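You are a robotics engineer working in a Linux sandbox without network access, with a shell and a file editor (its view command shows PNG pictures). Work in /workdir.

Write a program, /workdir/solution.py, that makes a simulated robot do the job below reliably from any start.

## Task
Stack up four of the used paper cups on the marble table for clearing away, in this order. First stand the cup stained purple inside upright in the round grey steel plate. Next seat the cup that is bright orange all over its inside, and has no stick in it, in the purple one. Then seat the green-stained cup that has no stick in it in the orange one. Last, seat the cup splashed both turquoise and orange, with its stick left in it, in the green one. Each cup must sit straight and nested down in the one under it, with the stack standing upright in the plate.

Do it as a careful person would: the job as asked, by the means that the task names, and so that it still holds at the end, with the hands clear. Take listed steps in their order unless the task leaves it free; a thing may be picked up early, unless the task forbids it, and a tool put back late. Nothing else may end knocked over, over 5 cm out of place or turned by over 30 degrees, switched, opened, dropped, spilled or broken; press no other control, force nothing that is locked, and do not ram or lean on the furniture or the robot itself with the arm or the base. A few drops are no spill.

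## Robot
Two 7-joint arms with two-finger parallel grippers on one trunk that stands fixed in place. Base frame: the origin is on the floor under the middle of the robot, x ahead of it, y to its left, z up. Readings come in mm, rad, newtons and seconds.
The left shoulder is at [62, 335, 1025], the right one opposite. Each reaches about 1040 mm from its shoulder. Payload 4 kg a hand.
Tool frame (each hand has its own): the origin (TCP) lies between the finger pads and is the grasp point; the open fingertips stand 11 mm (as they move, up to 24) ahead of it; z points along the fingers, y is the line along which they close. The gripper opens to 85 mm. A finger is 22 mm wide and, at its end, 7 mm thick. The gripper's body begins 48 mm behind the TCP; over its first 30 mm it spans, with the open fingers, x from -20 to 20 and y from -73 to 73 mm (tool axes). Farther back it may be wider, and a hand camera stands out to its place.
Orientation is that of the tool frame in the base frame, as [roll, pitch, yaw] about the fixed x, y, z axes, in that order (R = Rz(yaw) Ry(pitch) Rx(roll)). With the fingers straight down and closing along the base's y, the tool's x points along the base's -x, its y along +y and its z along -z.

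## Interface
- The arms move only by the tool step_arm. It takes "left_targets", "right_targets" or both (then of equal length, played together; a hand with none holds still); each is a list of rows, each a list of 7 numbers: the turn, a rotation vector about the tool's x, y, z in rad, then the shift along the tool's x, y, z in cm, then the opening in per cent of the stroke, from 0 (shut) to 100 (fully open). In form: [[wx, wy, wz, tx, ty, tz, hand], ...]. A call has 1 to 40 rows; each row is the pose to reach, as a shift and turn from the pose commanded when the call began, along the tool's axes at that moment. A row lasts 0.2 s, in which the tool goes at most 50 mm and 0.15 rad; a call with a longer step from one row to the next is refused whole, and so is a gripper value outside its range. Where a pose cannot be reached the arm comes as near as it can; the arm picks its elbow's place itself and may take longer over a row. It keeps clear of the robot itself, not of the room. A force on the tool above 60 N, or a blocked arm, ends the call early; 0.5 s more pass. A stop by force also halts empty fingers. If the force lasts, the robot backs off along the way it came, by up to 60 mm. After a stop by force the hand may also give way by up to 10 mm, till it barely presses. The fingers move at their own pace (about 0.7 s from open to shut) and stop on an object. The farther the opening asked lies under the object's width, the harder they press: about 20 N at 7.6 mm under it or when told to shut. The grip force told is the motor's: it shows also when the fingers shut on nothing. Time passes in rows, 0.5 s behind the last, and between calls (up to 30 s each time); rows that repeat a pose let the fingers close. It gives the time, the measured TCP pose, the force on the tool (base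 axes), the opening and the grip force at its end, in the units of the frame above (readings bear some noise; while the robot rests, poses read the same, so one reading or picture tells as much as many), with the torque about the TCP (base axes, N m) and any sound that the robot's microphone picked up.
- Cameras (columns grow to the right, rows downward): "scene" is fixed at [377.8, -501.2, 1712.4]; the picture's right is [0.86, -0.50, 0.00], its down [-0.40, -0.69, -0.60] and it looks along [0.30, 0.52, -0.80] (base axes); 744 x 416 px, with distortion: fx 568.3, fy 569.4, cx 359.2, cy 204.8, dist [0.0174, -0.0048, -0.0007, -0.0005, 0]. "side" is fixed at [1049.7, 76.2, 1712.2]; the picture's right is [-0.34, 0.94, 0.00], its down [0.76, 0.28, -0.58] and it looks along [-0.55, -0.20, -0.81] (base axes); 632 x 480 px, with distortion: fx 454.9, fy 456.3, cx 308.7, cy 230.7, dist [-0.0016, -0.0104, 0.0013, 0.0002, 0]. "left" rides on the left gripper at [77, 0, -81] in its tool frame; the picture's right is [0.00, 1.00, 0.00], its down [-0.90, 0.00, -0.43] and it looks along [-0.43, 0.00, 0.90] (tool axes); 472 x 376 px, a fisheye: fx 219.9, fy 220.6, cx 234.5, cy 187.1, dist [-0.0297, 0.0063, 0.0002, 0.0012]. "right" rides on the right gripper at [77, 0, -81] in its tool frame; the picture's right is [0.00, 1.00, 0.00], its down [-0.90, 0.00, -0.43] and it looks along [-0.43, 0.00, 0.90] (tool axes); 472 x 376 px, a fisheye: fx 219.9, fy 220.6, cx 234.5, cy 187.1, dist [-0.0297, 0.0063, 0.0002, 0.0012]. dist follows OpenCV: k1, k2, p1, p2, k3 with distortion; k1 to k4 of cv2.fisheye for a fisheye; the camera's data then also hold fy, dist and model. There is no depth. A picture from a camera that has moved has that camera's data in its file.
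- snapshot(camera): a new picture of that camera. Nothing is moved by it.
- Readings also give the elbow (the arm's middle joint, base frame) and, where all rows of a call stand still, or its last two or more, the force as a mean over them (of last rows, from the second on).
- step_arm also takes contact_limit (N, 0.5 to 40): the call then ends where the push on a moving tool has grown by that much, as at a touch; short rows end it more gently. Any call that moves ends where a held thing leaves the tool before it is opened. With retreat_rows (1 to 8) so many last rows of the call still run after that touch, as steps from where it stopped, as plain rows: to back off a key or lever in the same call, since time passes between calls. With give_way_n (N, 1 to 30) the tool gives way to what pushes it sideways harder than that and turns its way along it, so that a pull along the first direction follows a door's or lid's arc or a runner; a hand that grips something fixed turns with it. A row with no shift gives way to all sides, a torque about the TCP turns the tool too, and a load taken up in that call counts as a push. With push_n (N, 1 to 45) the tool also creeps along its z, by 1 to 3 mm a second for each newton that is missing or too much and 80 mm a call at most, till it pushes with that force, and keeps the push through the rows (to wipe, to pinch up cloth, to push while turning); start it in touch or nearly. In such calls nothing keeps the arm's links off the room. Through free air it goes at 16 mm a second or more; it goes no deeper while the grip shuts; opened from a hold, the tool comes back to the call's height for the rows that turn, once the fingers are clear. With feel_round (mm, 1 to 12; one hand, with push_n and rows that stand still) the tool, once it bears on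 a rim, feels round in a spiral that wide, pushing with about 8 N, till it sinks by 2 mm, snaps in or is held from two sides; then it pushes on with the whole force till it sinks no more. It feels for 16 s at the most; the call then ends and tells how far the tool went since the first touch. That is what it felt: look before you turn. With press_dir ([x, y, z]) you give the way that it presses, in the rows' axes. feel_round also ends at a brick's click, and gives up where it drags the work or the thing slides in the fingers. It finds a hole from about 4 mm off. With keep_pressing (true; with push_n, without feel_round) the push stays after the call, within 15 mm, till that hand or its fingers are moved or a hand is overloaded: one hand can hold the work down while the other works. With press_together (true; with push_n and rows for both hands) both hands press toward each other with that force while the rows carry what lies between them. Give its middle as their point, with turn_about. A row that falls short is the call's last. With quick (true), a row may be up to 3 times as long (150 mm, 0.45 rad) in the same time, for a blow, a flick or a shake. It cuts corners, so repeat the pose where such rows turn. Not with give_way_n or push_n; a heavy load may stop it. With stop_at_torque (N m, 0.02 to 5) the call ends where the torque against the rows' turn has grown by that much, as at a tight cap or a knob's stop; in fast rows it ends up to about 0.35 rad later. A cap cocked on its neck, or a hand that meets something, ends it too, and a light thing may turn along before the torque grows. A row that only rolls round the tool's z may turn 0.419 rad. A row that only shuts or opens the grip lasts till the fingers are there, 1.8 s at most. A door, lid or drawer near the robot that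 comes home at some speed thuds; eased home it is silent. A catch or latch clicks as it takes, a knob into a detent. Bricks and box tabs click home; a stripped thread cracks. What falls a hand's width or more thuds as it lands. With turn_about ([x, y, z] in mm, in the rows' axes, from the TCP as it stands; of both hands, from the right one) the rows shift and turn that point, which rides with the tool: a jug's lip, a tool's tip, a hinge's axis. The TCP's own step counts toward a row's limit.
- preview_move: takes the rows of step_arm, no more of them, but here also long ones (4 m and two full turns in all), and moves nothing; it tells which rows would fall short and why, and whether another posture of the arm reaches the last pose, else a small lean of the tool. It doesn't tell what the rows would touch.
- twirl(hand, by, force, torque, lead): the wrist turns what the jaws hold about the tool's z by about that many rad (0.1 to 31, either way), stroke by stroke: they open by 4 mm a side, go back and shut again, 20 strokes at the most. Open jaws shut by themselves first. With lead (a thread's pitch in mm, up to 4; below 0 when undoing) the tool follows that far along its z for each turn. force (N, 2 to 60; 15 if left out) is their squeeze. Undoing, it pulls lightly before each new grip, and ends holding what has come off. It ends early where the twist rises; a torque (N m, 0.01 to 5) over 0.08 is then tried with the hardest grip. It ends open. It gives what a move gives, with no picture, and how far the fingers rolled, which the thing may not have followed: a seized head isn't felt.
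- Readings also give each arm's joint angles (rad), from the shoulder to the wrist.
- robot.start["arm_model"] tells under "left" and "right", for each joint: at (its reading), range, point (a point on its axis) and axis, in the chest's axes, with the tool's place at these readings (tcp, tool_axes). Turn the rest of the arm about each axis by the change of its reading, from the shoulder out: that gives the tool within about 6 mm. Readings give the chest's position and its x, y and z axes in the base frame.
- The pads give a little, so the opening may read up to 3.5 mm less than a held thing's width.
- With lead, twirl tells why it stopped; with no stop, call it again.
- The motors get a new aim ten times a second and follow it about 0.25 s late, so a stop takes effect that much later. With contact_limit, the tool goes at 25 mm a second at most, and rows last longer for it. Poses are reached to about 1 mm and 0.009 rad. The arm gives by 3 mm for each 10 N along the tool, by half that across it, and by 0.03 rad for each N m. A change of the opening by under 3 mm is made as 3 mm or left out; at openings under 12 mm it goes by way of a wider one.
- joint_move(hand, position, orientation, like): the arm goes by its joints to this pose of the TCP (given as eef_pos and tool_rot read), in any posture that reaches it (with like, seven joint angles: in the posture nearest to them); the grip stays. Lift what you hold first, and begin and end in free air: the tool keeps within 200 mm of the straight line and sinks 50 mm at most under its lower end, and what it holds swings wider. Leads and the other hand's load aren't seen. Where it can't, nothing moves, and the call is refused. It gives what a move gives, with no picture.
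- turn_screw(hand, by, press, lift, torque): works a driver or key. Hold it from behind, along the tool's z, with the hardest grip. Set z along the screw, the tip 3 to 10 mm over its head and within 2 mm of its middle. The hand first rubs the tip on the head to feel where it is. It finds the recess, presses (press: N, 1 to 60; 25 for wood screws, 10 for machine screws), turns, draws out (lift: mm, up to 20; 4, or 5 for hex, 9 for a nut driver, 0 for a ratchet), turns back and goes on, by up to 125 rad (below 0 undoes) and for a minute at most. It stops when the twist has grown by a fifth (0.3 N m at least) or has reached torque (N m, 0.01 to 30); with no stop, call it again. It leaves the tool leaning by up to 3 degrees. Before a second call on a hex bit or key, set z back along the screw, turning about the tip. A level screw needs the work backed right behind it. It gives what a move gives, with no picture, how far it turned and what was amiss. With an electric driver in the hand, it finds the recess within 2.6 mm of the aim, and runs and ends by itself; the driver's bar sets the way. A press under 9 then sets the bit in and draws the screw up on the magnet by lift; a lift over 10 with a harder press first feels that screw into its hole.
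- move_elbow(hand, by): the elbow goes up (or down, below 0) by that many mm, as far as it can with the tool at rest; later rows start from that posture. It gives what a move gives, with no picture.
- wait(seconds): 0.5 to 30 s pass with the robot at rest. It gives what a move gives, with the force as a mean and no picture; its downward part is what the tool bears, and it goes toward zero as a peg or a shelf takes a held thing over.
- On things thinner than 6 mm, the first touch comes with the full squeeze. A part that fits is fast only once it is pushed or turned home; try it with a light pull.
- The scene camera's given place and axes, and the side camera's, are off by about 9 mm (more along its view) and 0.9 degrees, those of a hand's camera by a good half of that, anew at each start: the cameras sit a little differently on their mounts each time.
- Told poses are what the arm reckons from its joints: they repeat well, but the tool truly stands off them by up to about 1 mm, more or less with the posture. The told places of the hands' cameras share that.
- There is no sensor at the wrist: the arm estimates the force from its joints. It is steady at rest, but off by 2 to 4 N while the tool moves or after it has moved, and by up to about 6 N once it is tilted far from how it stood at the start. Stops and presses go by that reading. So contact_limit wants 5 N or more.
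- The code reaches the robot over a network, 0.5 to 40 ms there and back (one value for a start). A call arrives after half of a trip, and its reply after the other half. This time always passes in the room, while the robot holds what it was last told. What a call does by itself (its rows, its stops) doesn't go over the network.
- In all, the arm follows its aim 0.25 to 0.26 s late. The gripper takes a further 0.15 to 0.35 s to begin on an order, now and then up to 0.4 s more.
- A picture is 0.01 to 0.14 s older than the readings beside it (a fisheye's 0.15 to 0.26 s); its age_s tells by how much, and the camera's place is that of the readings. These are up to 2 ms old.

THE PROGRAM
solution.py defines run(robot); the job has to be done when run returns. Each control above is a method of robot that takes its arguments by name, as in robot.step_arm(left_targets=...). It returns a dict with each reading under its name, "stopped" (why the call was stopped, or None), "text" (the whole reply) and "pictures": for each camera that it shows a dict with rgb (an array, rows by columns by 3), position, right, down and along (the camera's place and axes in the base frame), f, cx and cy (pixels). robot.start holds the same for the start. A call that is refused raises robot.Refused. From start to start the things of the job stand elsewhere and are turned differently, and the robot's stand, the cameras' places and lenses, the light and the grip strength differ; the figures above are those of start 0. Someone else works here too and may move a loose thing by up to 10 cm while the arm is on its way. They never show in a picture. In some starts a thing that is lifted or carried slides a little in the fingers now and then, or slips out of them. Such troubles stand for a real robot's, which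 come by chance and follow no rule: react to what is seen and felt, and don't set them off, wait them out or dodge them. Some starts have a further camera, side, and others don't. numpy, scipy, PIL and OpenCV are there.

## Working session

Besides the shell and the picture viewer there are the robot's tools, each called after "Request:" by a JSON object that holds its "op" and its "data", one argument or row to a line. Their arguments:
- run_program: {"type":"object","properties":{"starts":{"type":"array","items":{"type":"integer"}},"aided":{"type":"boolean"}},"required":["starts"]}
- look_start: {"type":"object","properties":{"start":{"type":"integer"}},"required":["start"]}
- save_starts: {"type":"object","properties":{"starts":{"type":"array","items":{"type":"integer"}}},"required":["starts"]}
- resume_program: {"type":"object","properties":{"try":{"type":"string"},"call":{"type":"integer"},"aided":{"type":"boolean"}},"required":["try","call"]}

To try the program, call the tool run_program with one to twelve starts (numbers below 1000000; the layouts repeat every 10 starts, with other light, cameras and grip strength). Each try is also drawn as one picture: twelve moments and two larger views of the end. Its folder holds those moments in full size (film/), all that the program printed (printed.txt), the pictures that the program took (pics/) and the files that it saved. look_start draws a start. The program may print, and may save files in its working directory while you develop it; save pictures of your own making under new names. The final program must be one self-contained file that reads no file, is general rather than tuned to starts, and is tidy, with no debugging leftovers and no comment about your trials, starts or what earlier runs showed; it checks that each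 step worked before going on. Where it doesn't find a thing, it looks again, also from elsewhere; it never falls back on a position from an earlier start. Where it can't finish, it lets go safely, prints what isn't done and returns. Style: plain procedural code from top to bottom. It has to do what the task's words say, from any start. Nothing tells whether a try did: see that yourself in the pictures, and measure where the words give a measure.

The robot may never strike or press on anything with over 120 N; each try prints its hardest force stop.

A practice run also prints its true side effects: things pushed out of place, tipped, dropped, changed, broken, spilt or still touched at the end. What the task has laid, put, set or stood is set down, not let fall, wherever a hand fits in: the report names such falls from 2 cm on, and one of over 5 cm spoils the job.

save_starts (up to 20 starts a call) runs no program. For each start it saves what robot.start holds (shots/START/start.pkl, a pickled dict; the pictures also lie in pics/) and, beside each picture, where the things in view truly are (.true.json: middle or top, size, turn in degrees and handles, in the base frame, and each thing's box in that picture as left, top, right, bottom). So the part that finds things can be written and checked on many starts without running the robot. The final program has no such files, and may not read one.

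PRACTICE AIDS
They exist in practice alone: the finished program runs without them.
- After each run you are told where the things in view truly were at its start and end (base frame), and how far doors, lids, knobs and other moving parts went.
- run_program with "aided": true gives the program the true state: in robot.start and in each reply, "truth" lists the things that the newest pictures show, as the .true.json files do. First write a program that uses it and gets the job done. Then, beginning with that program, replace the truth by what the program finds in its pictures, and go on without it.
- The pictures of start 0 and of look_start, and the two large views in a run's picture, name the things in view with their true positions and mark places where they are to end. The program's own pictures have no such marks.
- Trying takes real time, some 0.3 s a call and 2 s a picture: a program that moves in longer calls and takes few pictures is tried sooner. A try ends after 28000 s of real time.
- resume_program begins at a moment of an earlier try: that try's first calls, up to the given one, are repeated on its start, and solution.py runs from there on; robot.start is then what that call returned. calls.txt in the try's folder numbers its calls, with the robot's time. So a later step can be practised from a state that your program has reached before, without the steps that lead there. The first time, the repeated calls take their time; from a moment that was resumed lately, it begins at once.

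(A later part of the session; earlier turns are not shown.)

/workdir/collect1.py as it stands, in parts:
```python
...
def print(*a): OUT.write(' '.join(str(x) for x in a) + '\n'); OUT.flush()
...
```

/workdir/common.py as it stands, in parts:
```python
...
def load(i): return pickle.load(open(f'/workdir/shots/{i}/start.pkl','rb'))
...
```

View /workdir/runs/017_start128354/film.png

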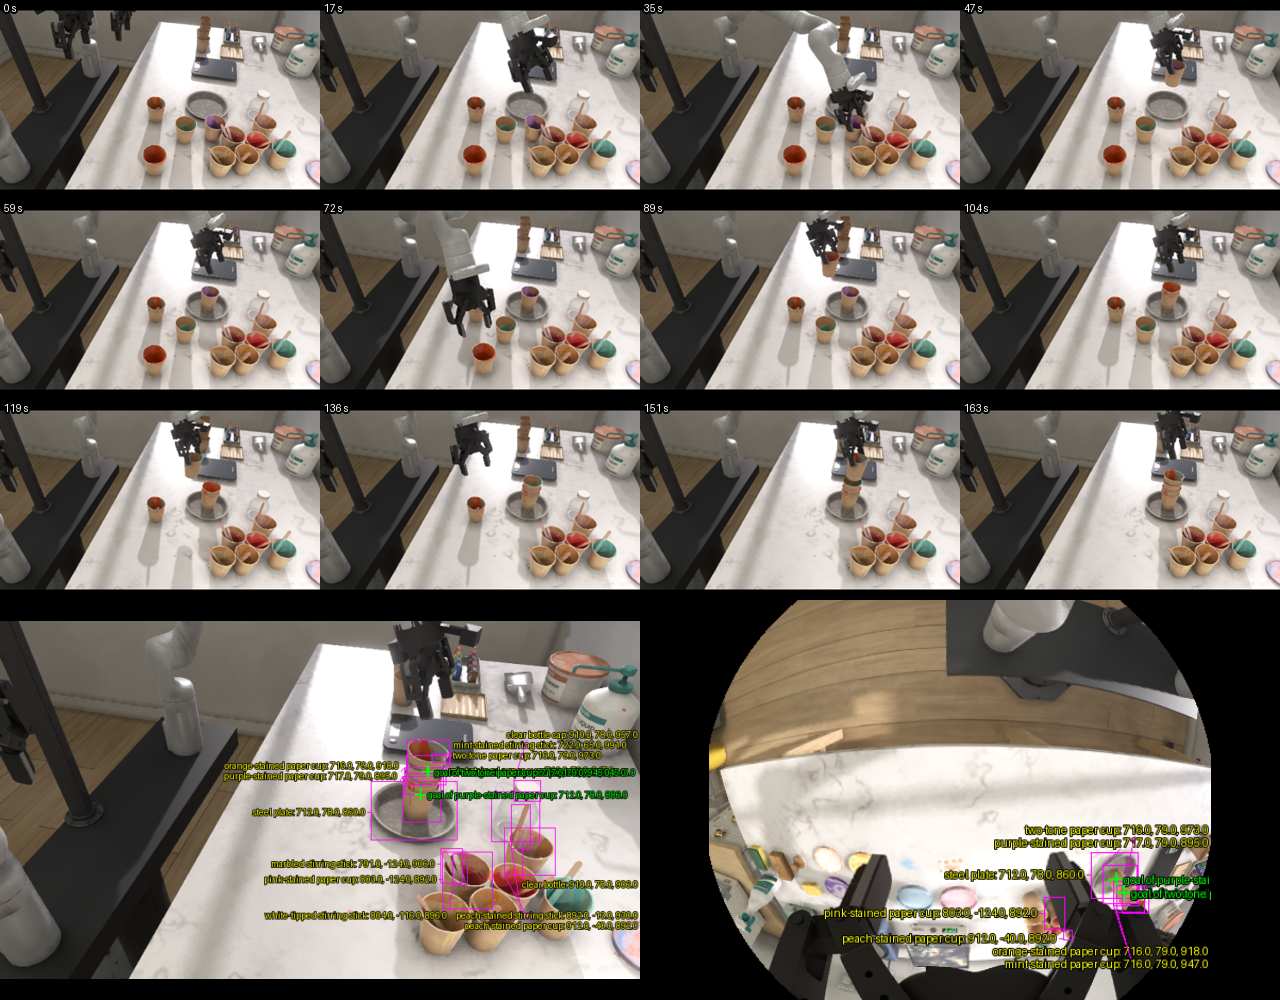

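View /workdir/runs/017_start504987/film.png

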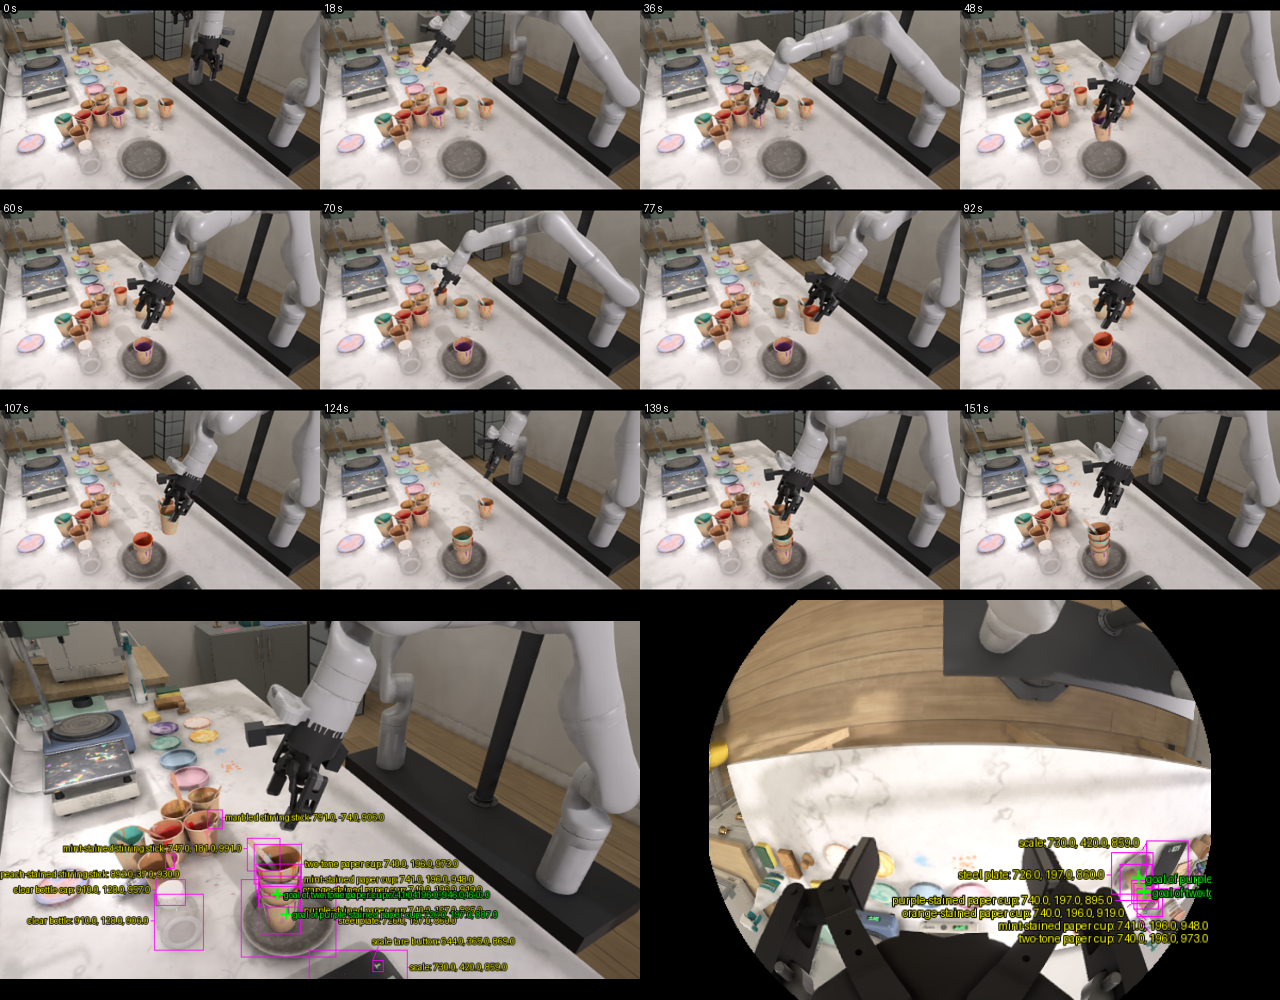

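```bash
cd /workdir && python3 - <<'E'
import glob
for d in sorted(glob.glob('runs/017_*'))+['runs/016_start1000']:
    s=''
    for l in open(d+'/calls.txt'):
        w=l.split()[3]
        s+={'step_arm':'m','snapshot':'s','wait':'W','joint_move':'J'}.get(w,'?')
    print(d[5:].ljust(16),s.count('W'),s)
E
python3 - <<'E'
import json,glob,os
os.chdir('/workdir')
for s in (128354,918409,53932,20310):
    print('==',s)
    print(' | '.join('%s %s'%(os.path.basename(f)[:3],[round(v) for v in json.load(open(f))['position']]) for f in sorted(glob.glob(f'runs/017_start{s}/pics/*_left.json'))[5:]))
E
```

```text
017_start128354  5 mJmmsmsmsmsmsmsmsmWsmmmmsmmmsmsmsmmsmsmsmWsmmmsmsmsmsmWsmmsmmmsmsmsmmsmsmsmWsmmsmmmsmsmsmmsmsmsmWsmmsmmmsmsmsm
017_start20310   4 mJmmsmsmsmsmsmsmsmWsmmmmsmmmsmsmsmmsmsmsmWsmmsmmmsmsmsmsmmsmsmsmWsmmsmmmsmsmsmmsmsmsmWsmmsmmmsmsmsm
017_start260565  4 mJmmsmsmsmsmsmsmsmWsmmmmsmmmsmsmsmmsmsmsmWsmmsmmmsmsmsmmsmsmsmWsmmsmmmsmsmsmmsmsmsmWsmmsmmmsmsmsm
017_start391776  4 mJmmsmsmsmsmsmsmsmWsmmmmsmmmsmsmsmmsmsmsmWsmmsmmmsmsmsmmsmsmsmWsmmsmmmsmsmsmmsmsmsmWsmmsmmmsmsmsm
017_start41721   4 mJmmsmsmsmsmsmsmsmWsmmmmsmmmsmsmsmmsmsmsmWsmmsmmmsmsmsmmsmsmsmWsmmsmmmsmsmsmmsmsmsmWsmmsmmmsmsmsm
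017_start504987  4 mJmmsmsmsmsmsmsmsmWsmmmmsmmmsmsmsmmsmsmsmWsmmsmmmsmsmsmmsmsmsmWsmmsmmmsmsmsmmsmsmsmWsmmsmmmsmsmsm
017_start53932   4 mJmmsmsmsmsmsmsmsmWsmmmmsmmmsmsmsmmsmsmmsmsmsmWsmmsmmmsmsmsmmsmsmsmWsmmsmmmsmsmsmmsmsmsmWsmmsmmmsmsmsm
017_start733198  4 mJmmsmsmsmsmsmsmsmWsmmmmsmmmsmsmsmmsmsmsmWsmmsmmmsmsmsmmsmsmsmWsmmsmmmsmsmsmmsmsmsmWsmmsmmmsmsmsm
017_start77143   4 mJmmsmsmsmsmsmsmsmWsmmmmsmmmsmsmsmmsmsmsmWsmmsmmmsmsmsmmsmsmsmWsmmsmmmsmsmsmmsmsmsmWsmmsmmmsmsmsm
017_start918409  4 mJmmsmsmsmsmsmsmsmWsmmmmsmmmsmsmsmmsmsmsmWsmmsmmmsmsmsmmsmsmmsmsmsmsmWsmmsmmmsmsmsmmsmsmsmWsmmsmmmsmsmsm
016_start1000    5 mJmmsmsmsmsmsmsmsmWsmmmmsmmmsmsmsmmsmsmsmWsmmmmsmsmsmsmWsmmsmmmsmsmsmsmmsmsmsmWsmmsmmmsmsmsmmsmsmsmWsmmsmmmsmsmsm
== 128354
016 [764, -94, 1171] | 018 [764, -93, 1076] | 020 [763, -93, 1044] | 024 [763, -94, 1044] | 030 [636, 106, 1171] | 036 [737, 60, 1045] | 038 [736, 60, 1042] | 040 [736, 59, 1118] | 044 [586, -286, 1168] | 047 [587, -285, 1075] | 049 [585, -285, 1043] | 052 [585, -285, 1044] | 057 [587, -287, 1169] | 059 [614, -274, 1170] | 062 [614, -274, 1076] | 064 [613, -273, 1043] | 068 [613, -273, 1044] | 072 [639, 107, 1171] | 077 [744, 75, 1070] | 079 [744, 75, 1067] | 081 [744, 75, 1140] | 085 [671, -138, 1167] | 087 [671, -136, 1074] | 090 [672, -138, 1040] | 093 [672, -137, 1040] | 097 [660, 101, 1168] | 102 [749, 66, 1091] | 104 [749, 66, 1091] | 106 [750, 66, 1162] | 110 [545, -60, 1198] | 112 [545, -59, 1073] | 114 [545, -60, 1041] | 118 [545, -61, 1041] | 121 [659, 102, 1196] | 126 [746, 67, 1122] | 128 [746, 67, 1122] | 131 [746, 68, 1188]
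== 918409
016 [814, 6, 1171] | 018 [813, 6, 1077] | 020 [815, 7, 1044] | 024 [815, 7, 1045] | 030 [697, 246, 1172] | 036 [800, 236, 1048] | 038 [800, 236, 1045] | 040 [800, 236, 1120] | 044 [619, -241, 1168] | 047 [616, -240, 1075] | 049 [617, -240, 1043] | 053 [617, -240, 1043] | 057 [712, 247, 1169] | 062 [808, 236, 1069] | 064 [809, 235, 1066] | 066 [808, 235, 1141] | 070 [706, -9, 1170] | 072 [706, -10, 1075] | 076 [706, -10, 1170] | 078 [616, -68, 1170] | 081 [617, -69, 1074] | 083 [616, -69, 1042] | 086 [616, -69, 1043] | 090 [717, 248, 1170] | 095 [808, 234, 1094] | 098 [808, 234, 1094] | 100 [808, 235, 1164] | 103 [601, 44, 1198] | 106 [599, 47, 1073] | 108 [597, 45, 1043] | 111 [597, 45, 1044] | 115 [716, 249, 1196] | 120 [808, 235, 1122] | 122 [807, 235, 1122] | 124 [807, 235, 1187]
== 53932
016 [724, 0, 1169] | 018 [724, 2, 1073] | 020 [723, 2, 1042] | 024 [723, 2, 1043] | 030 [491, 276, 1168] | 036 [584, 265, 1046] | 038 [583, 263, 1043] | 040 [583, 264, 1116] | 044 [542, -154, 1170] | 047 [543, -154, 1074] | 050 [606, -157, 1168] | 053 [610, -158, 1074] | 055 [611, -158, 1042] | 058 [611, -158, 1042] | 063 [493, 277, 1170] | 068 [583, 265, 1068] | 070 [583, 265, 1068] | 072 [583, 265, 1137] | 076 [622, -35, 1169] | 078 [623, -34, 1074] | 081 [624, -35, 1041] | 084 [623, -35, 1042] | 088 [491, 277, 1168] | 093 [584, 264, 1092] | 095 [584, 265, 1092] | 097 [585, 264, 1168] | 101 [497, 44, 1198] | 103 [497, 43, 1074] | 105 [498, 43, 1042] | 109 [498, 43, 1042] | 112 [491, 278, 1199] | 117 [583, 266, 1122] | 120 [583, 266, 1122] | 122 [584, 266, 1195]
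== 20310
016 [798, -83, 1173] | 018 [798, -82, 1078] | 020 [798, -84, 1047] | 024 [798, -84, 1047] | 030 [683, 118, 1174] | 036 [798, 77, 1051] | 038 [798, 77, 1051] | 040 [799, 77, 1119] | 044 [658, -271, 1173] | 047 [661, -270, 1078] | 049 [661, -271, 1047] | 053 [661, -271, 1047] | 057 [692, 116, 1175] | 062 [802, 77, 1073] | 064 [802, 76, 1071] | 066 [803, 77, 1070] | 069 [802, 76, 1136] | 072 [714, -149, 1170] | 075 [713, -149, 1075] | 077 [713, -149, 1044] | 081 [712, -149, 1044] | 084 [725, 104, 1171] | 089 [820, 71, 1099] | 092 [820, 71, 1098] | 094 [820, 71, 1170] | 097 [590, -53, 1200] | 100 [589, -51, 1075] | 102 [588, -52, 1044] | 105 [588, -53, 1045] | 109 [721, 107, 1199] | 114 [816, 73, 1126] | 116 [815, 72, 1126] | 118 [817, 72, 1190]
```

```bash
cd /workdir && python3 - <<'E'
from PIL import Image, ImageDraw
items=[(128354,'052'),(128354,'057'),(128354,'068'),(918409,'070'),(918409,'072'),(918409,'086'),(53932,'044'),(53932,'047'),(20310,'066')]
W,H=472,376
o=Image.new('RGB',(3*W,3*H))
for i,(s,n) in enumerate(items):
    im=Image.open(f'runs/017_start{s}/pics/{n}_left.png').convert('RGB').resize((W,H))
    ImageDraw.Draw(im).text((4,4),f'{s} {n}',fill=(255,255,0))
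    o.paste(im,((i%3)*W,(i//3)*H))
o.save('view/last_check.png')
E
cmp solution.py runs/017_start128354/solution.py && echo "unchanged since the last tries"
```

```text
unchanged since the last tries
```

View /workdir/view/last_check.png

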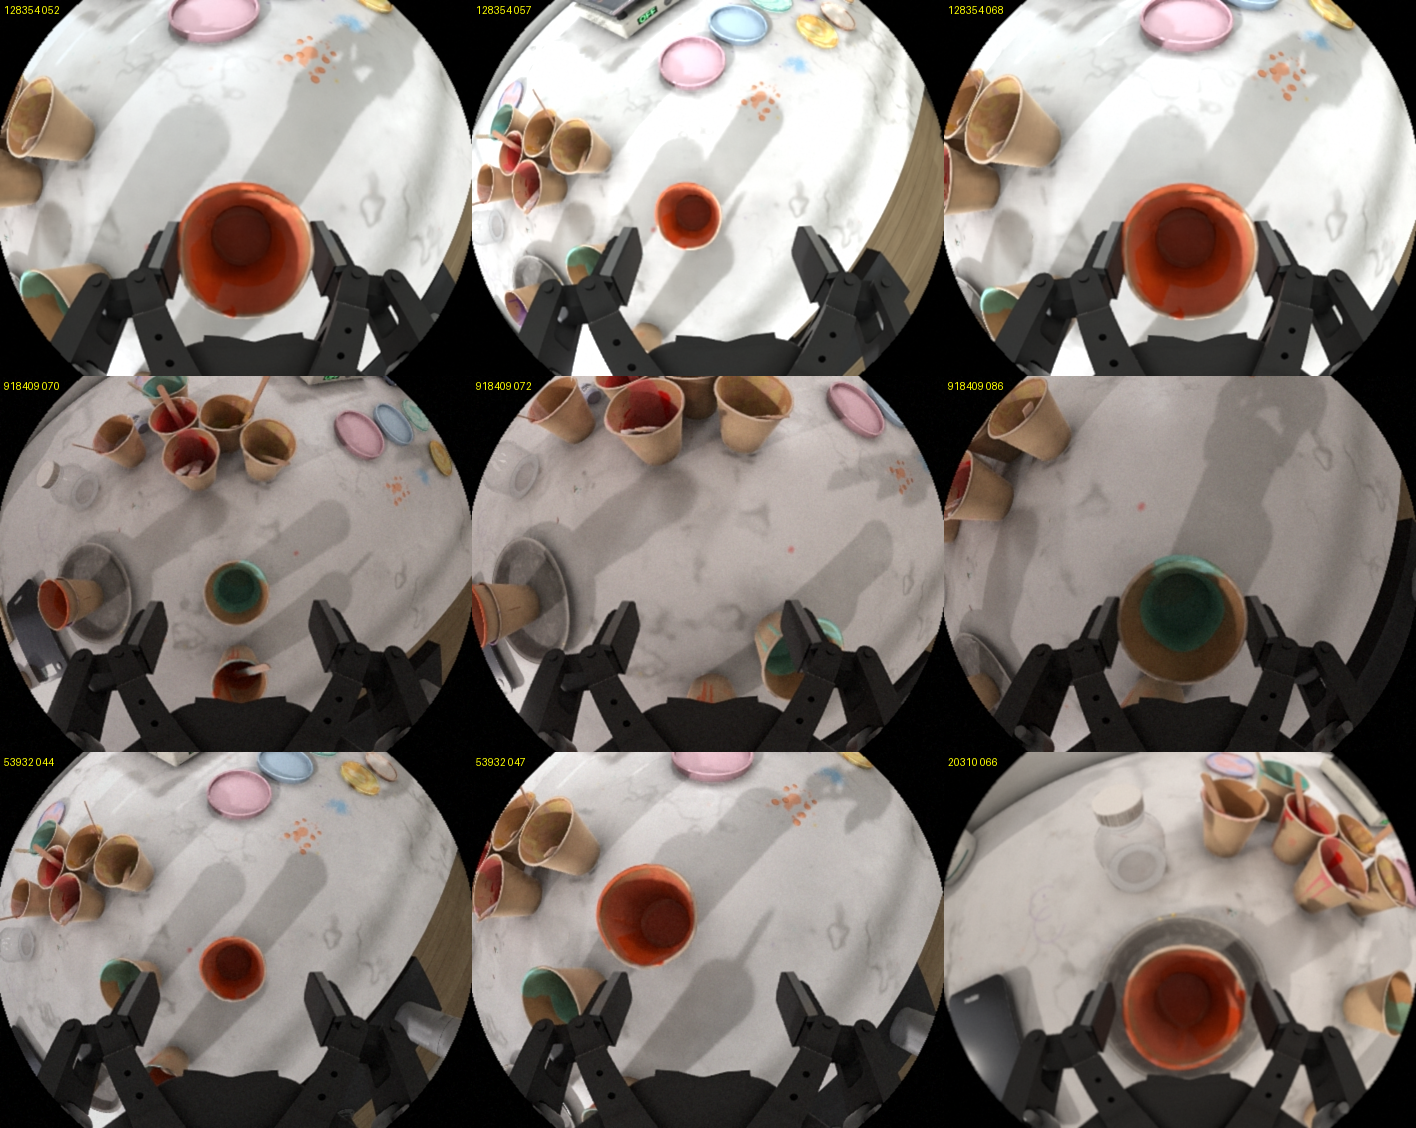

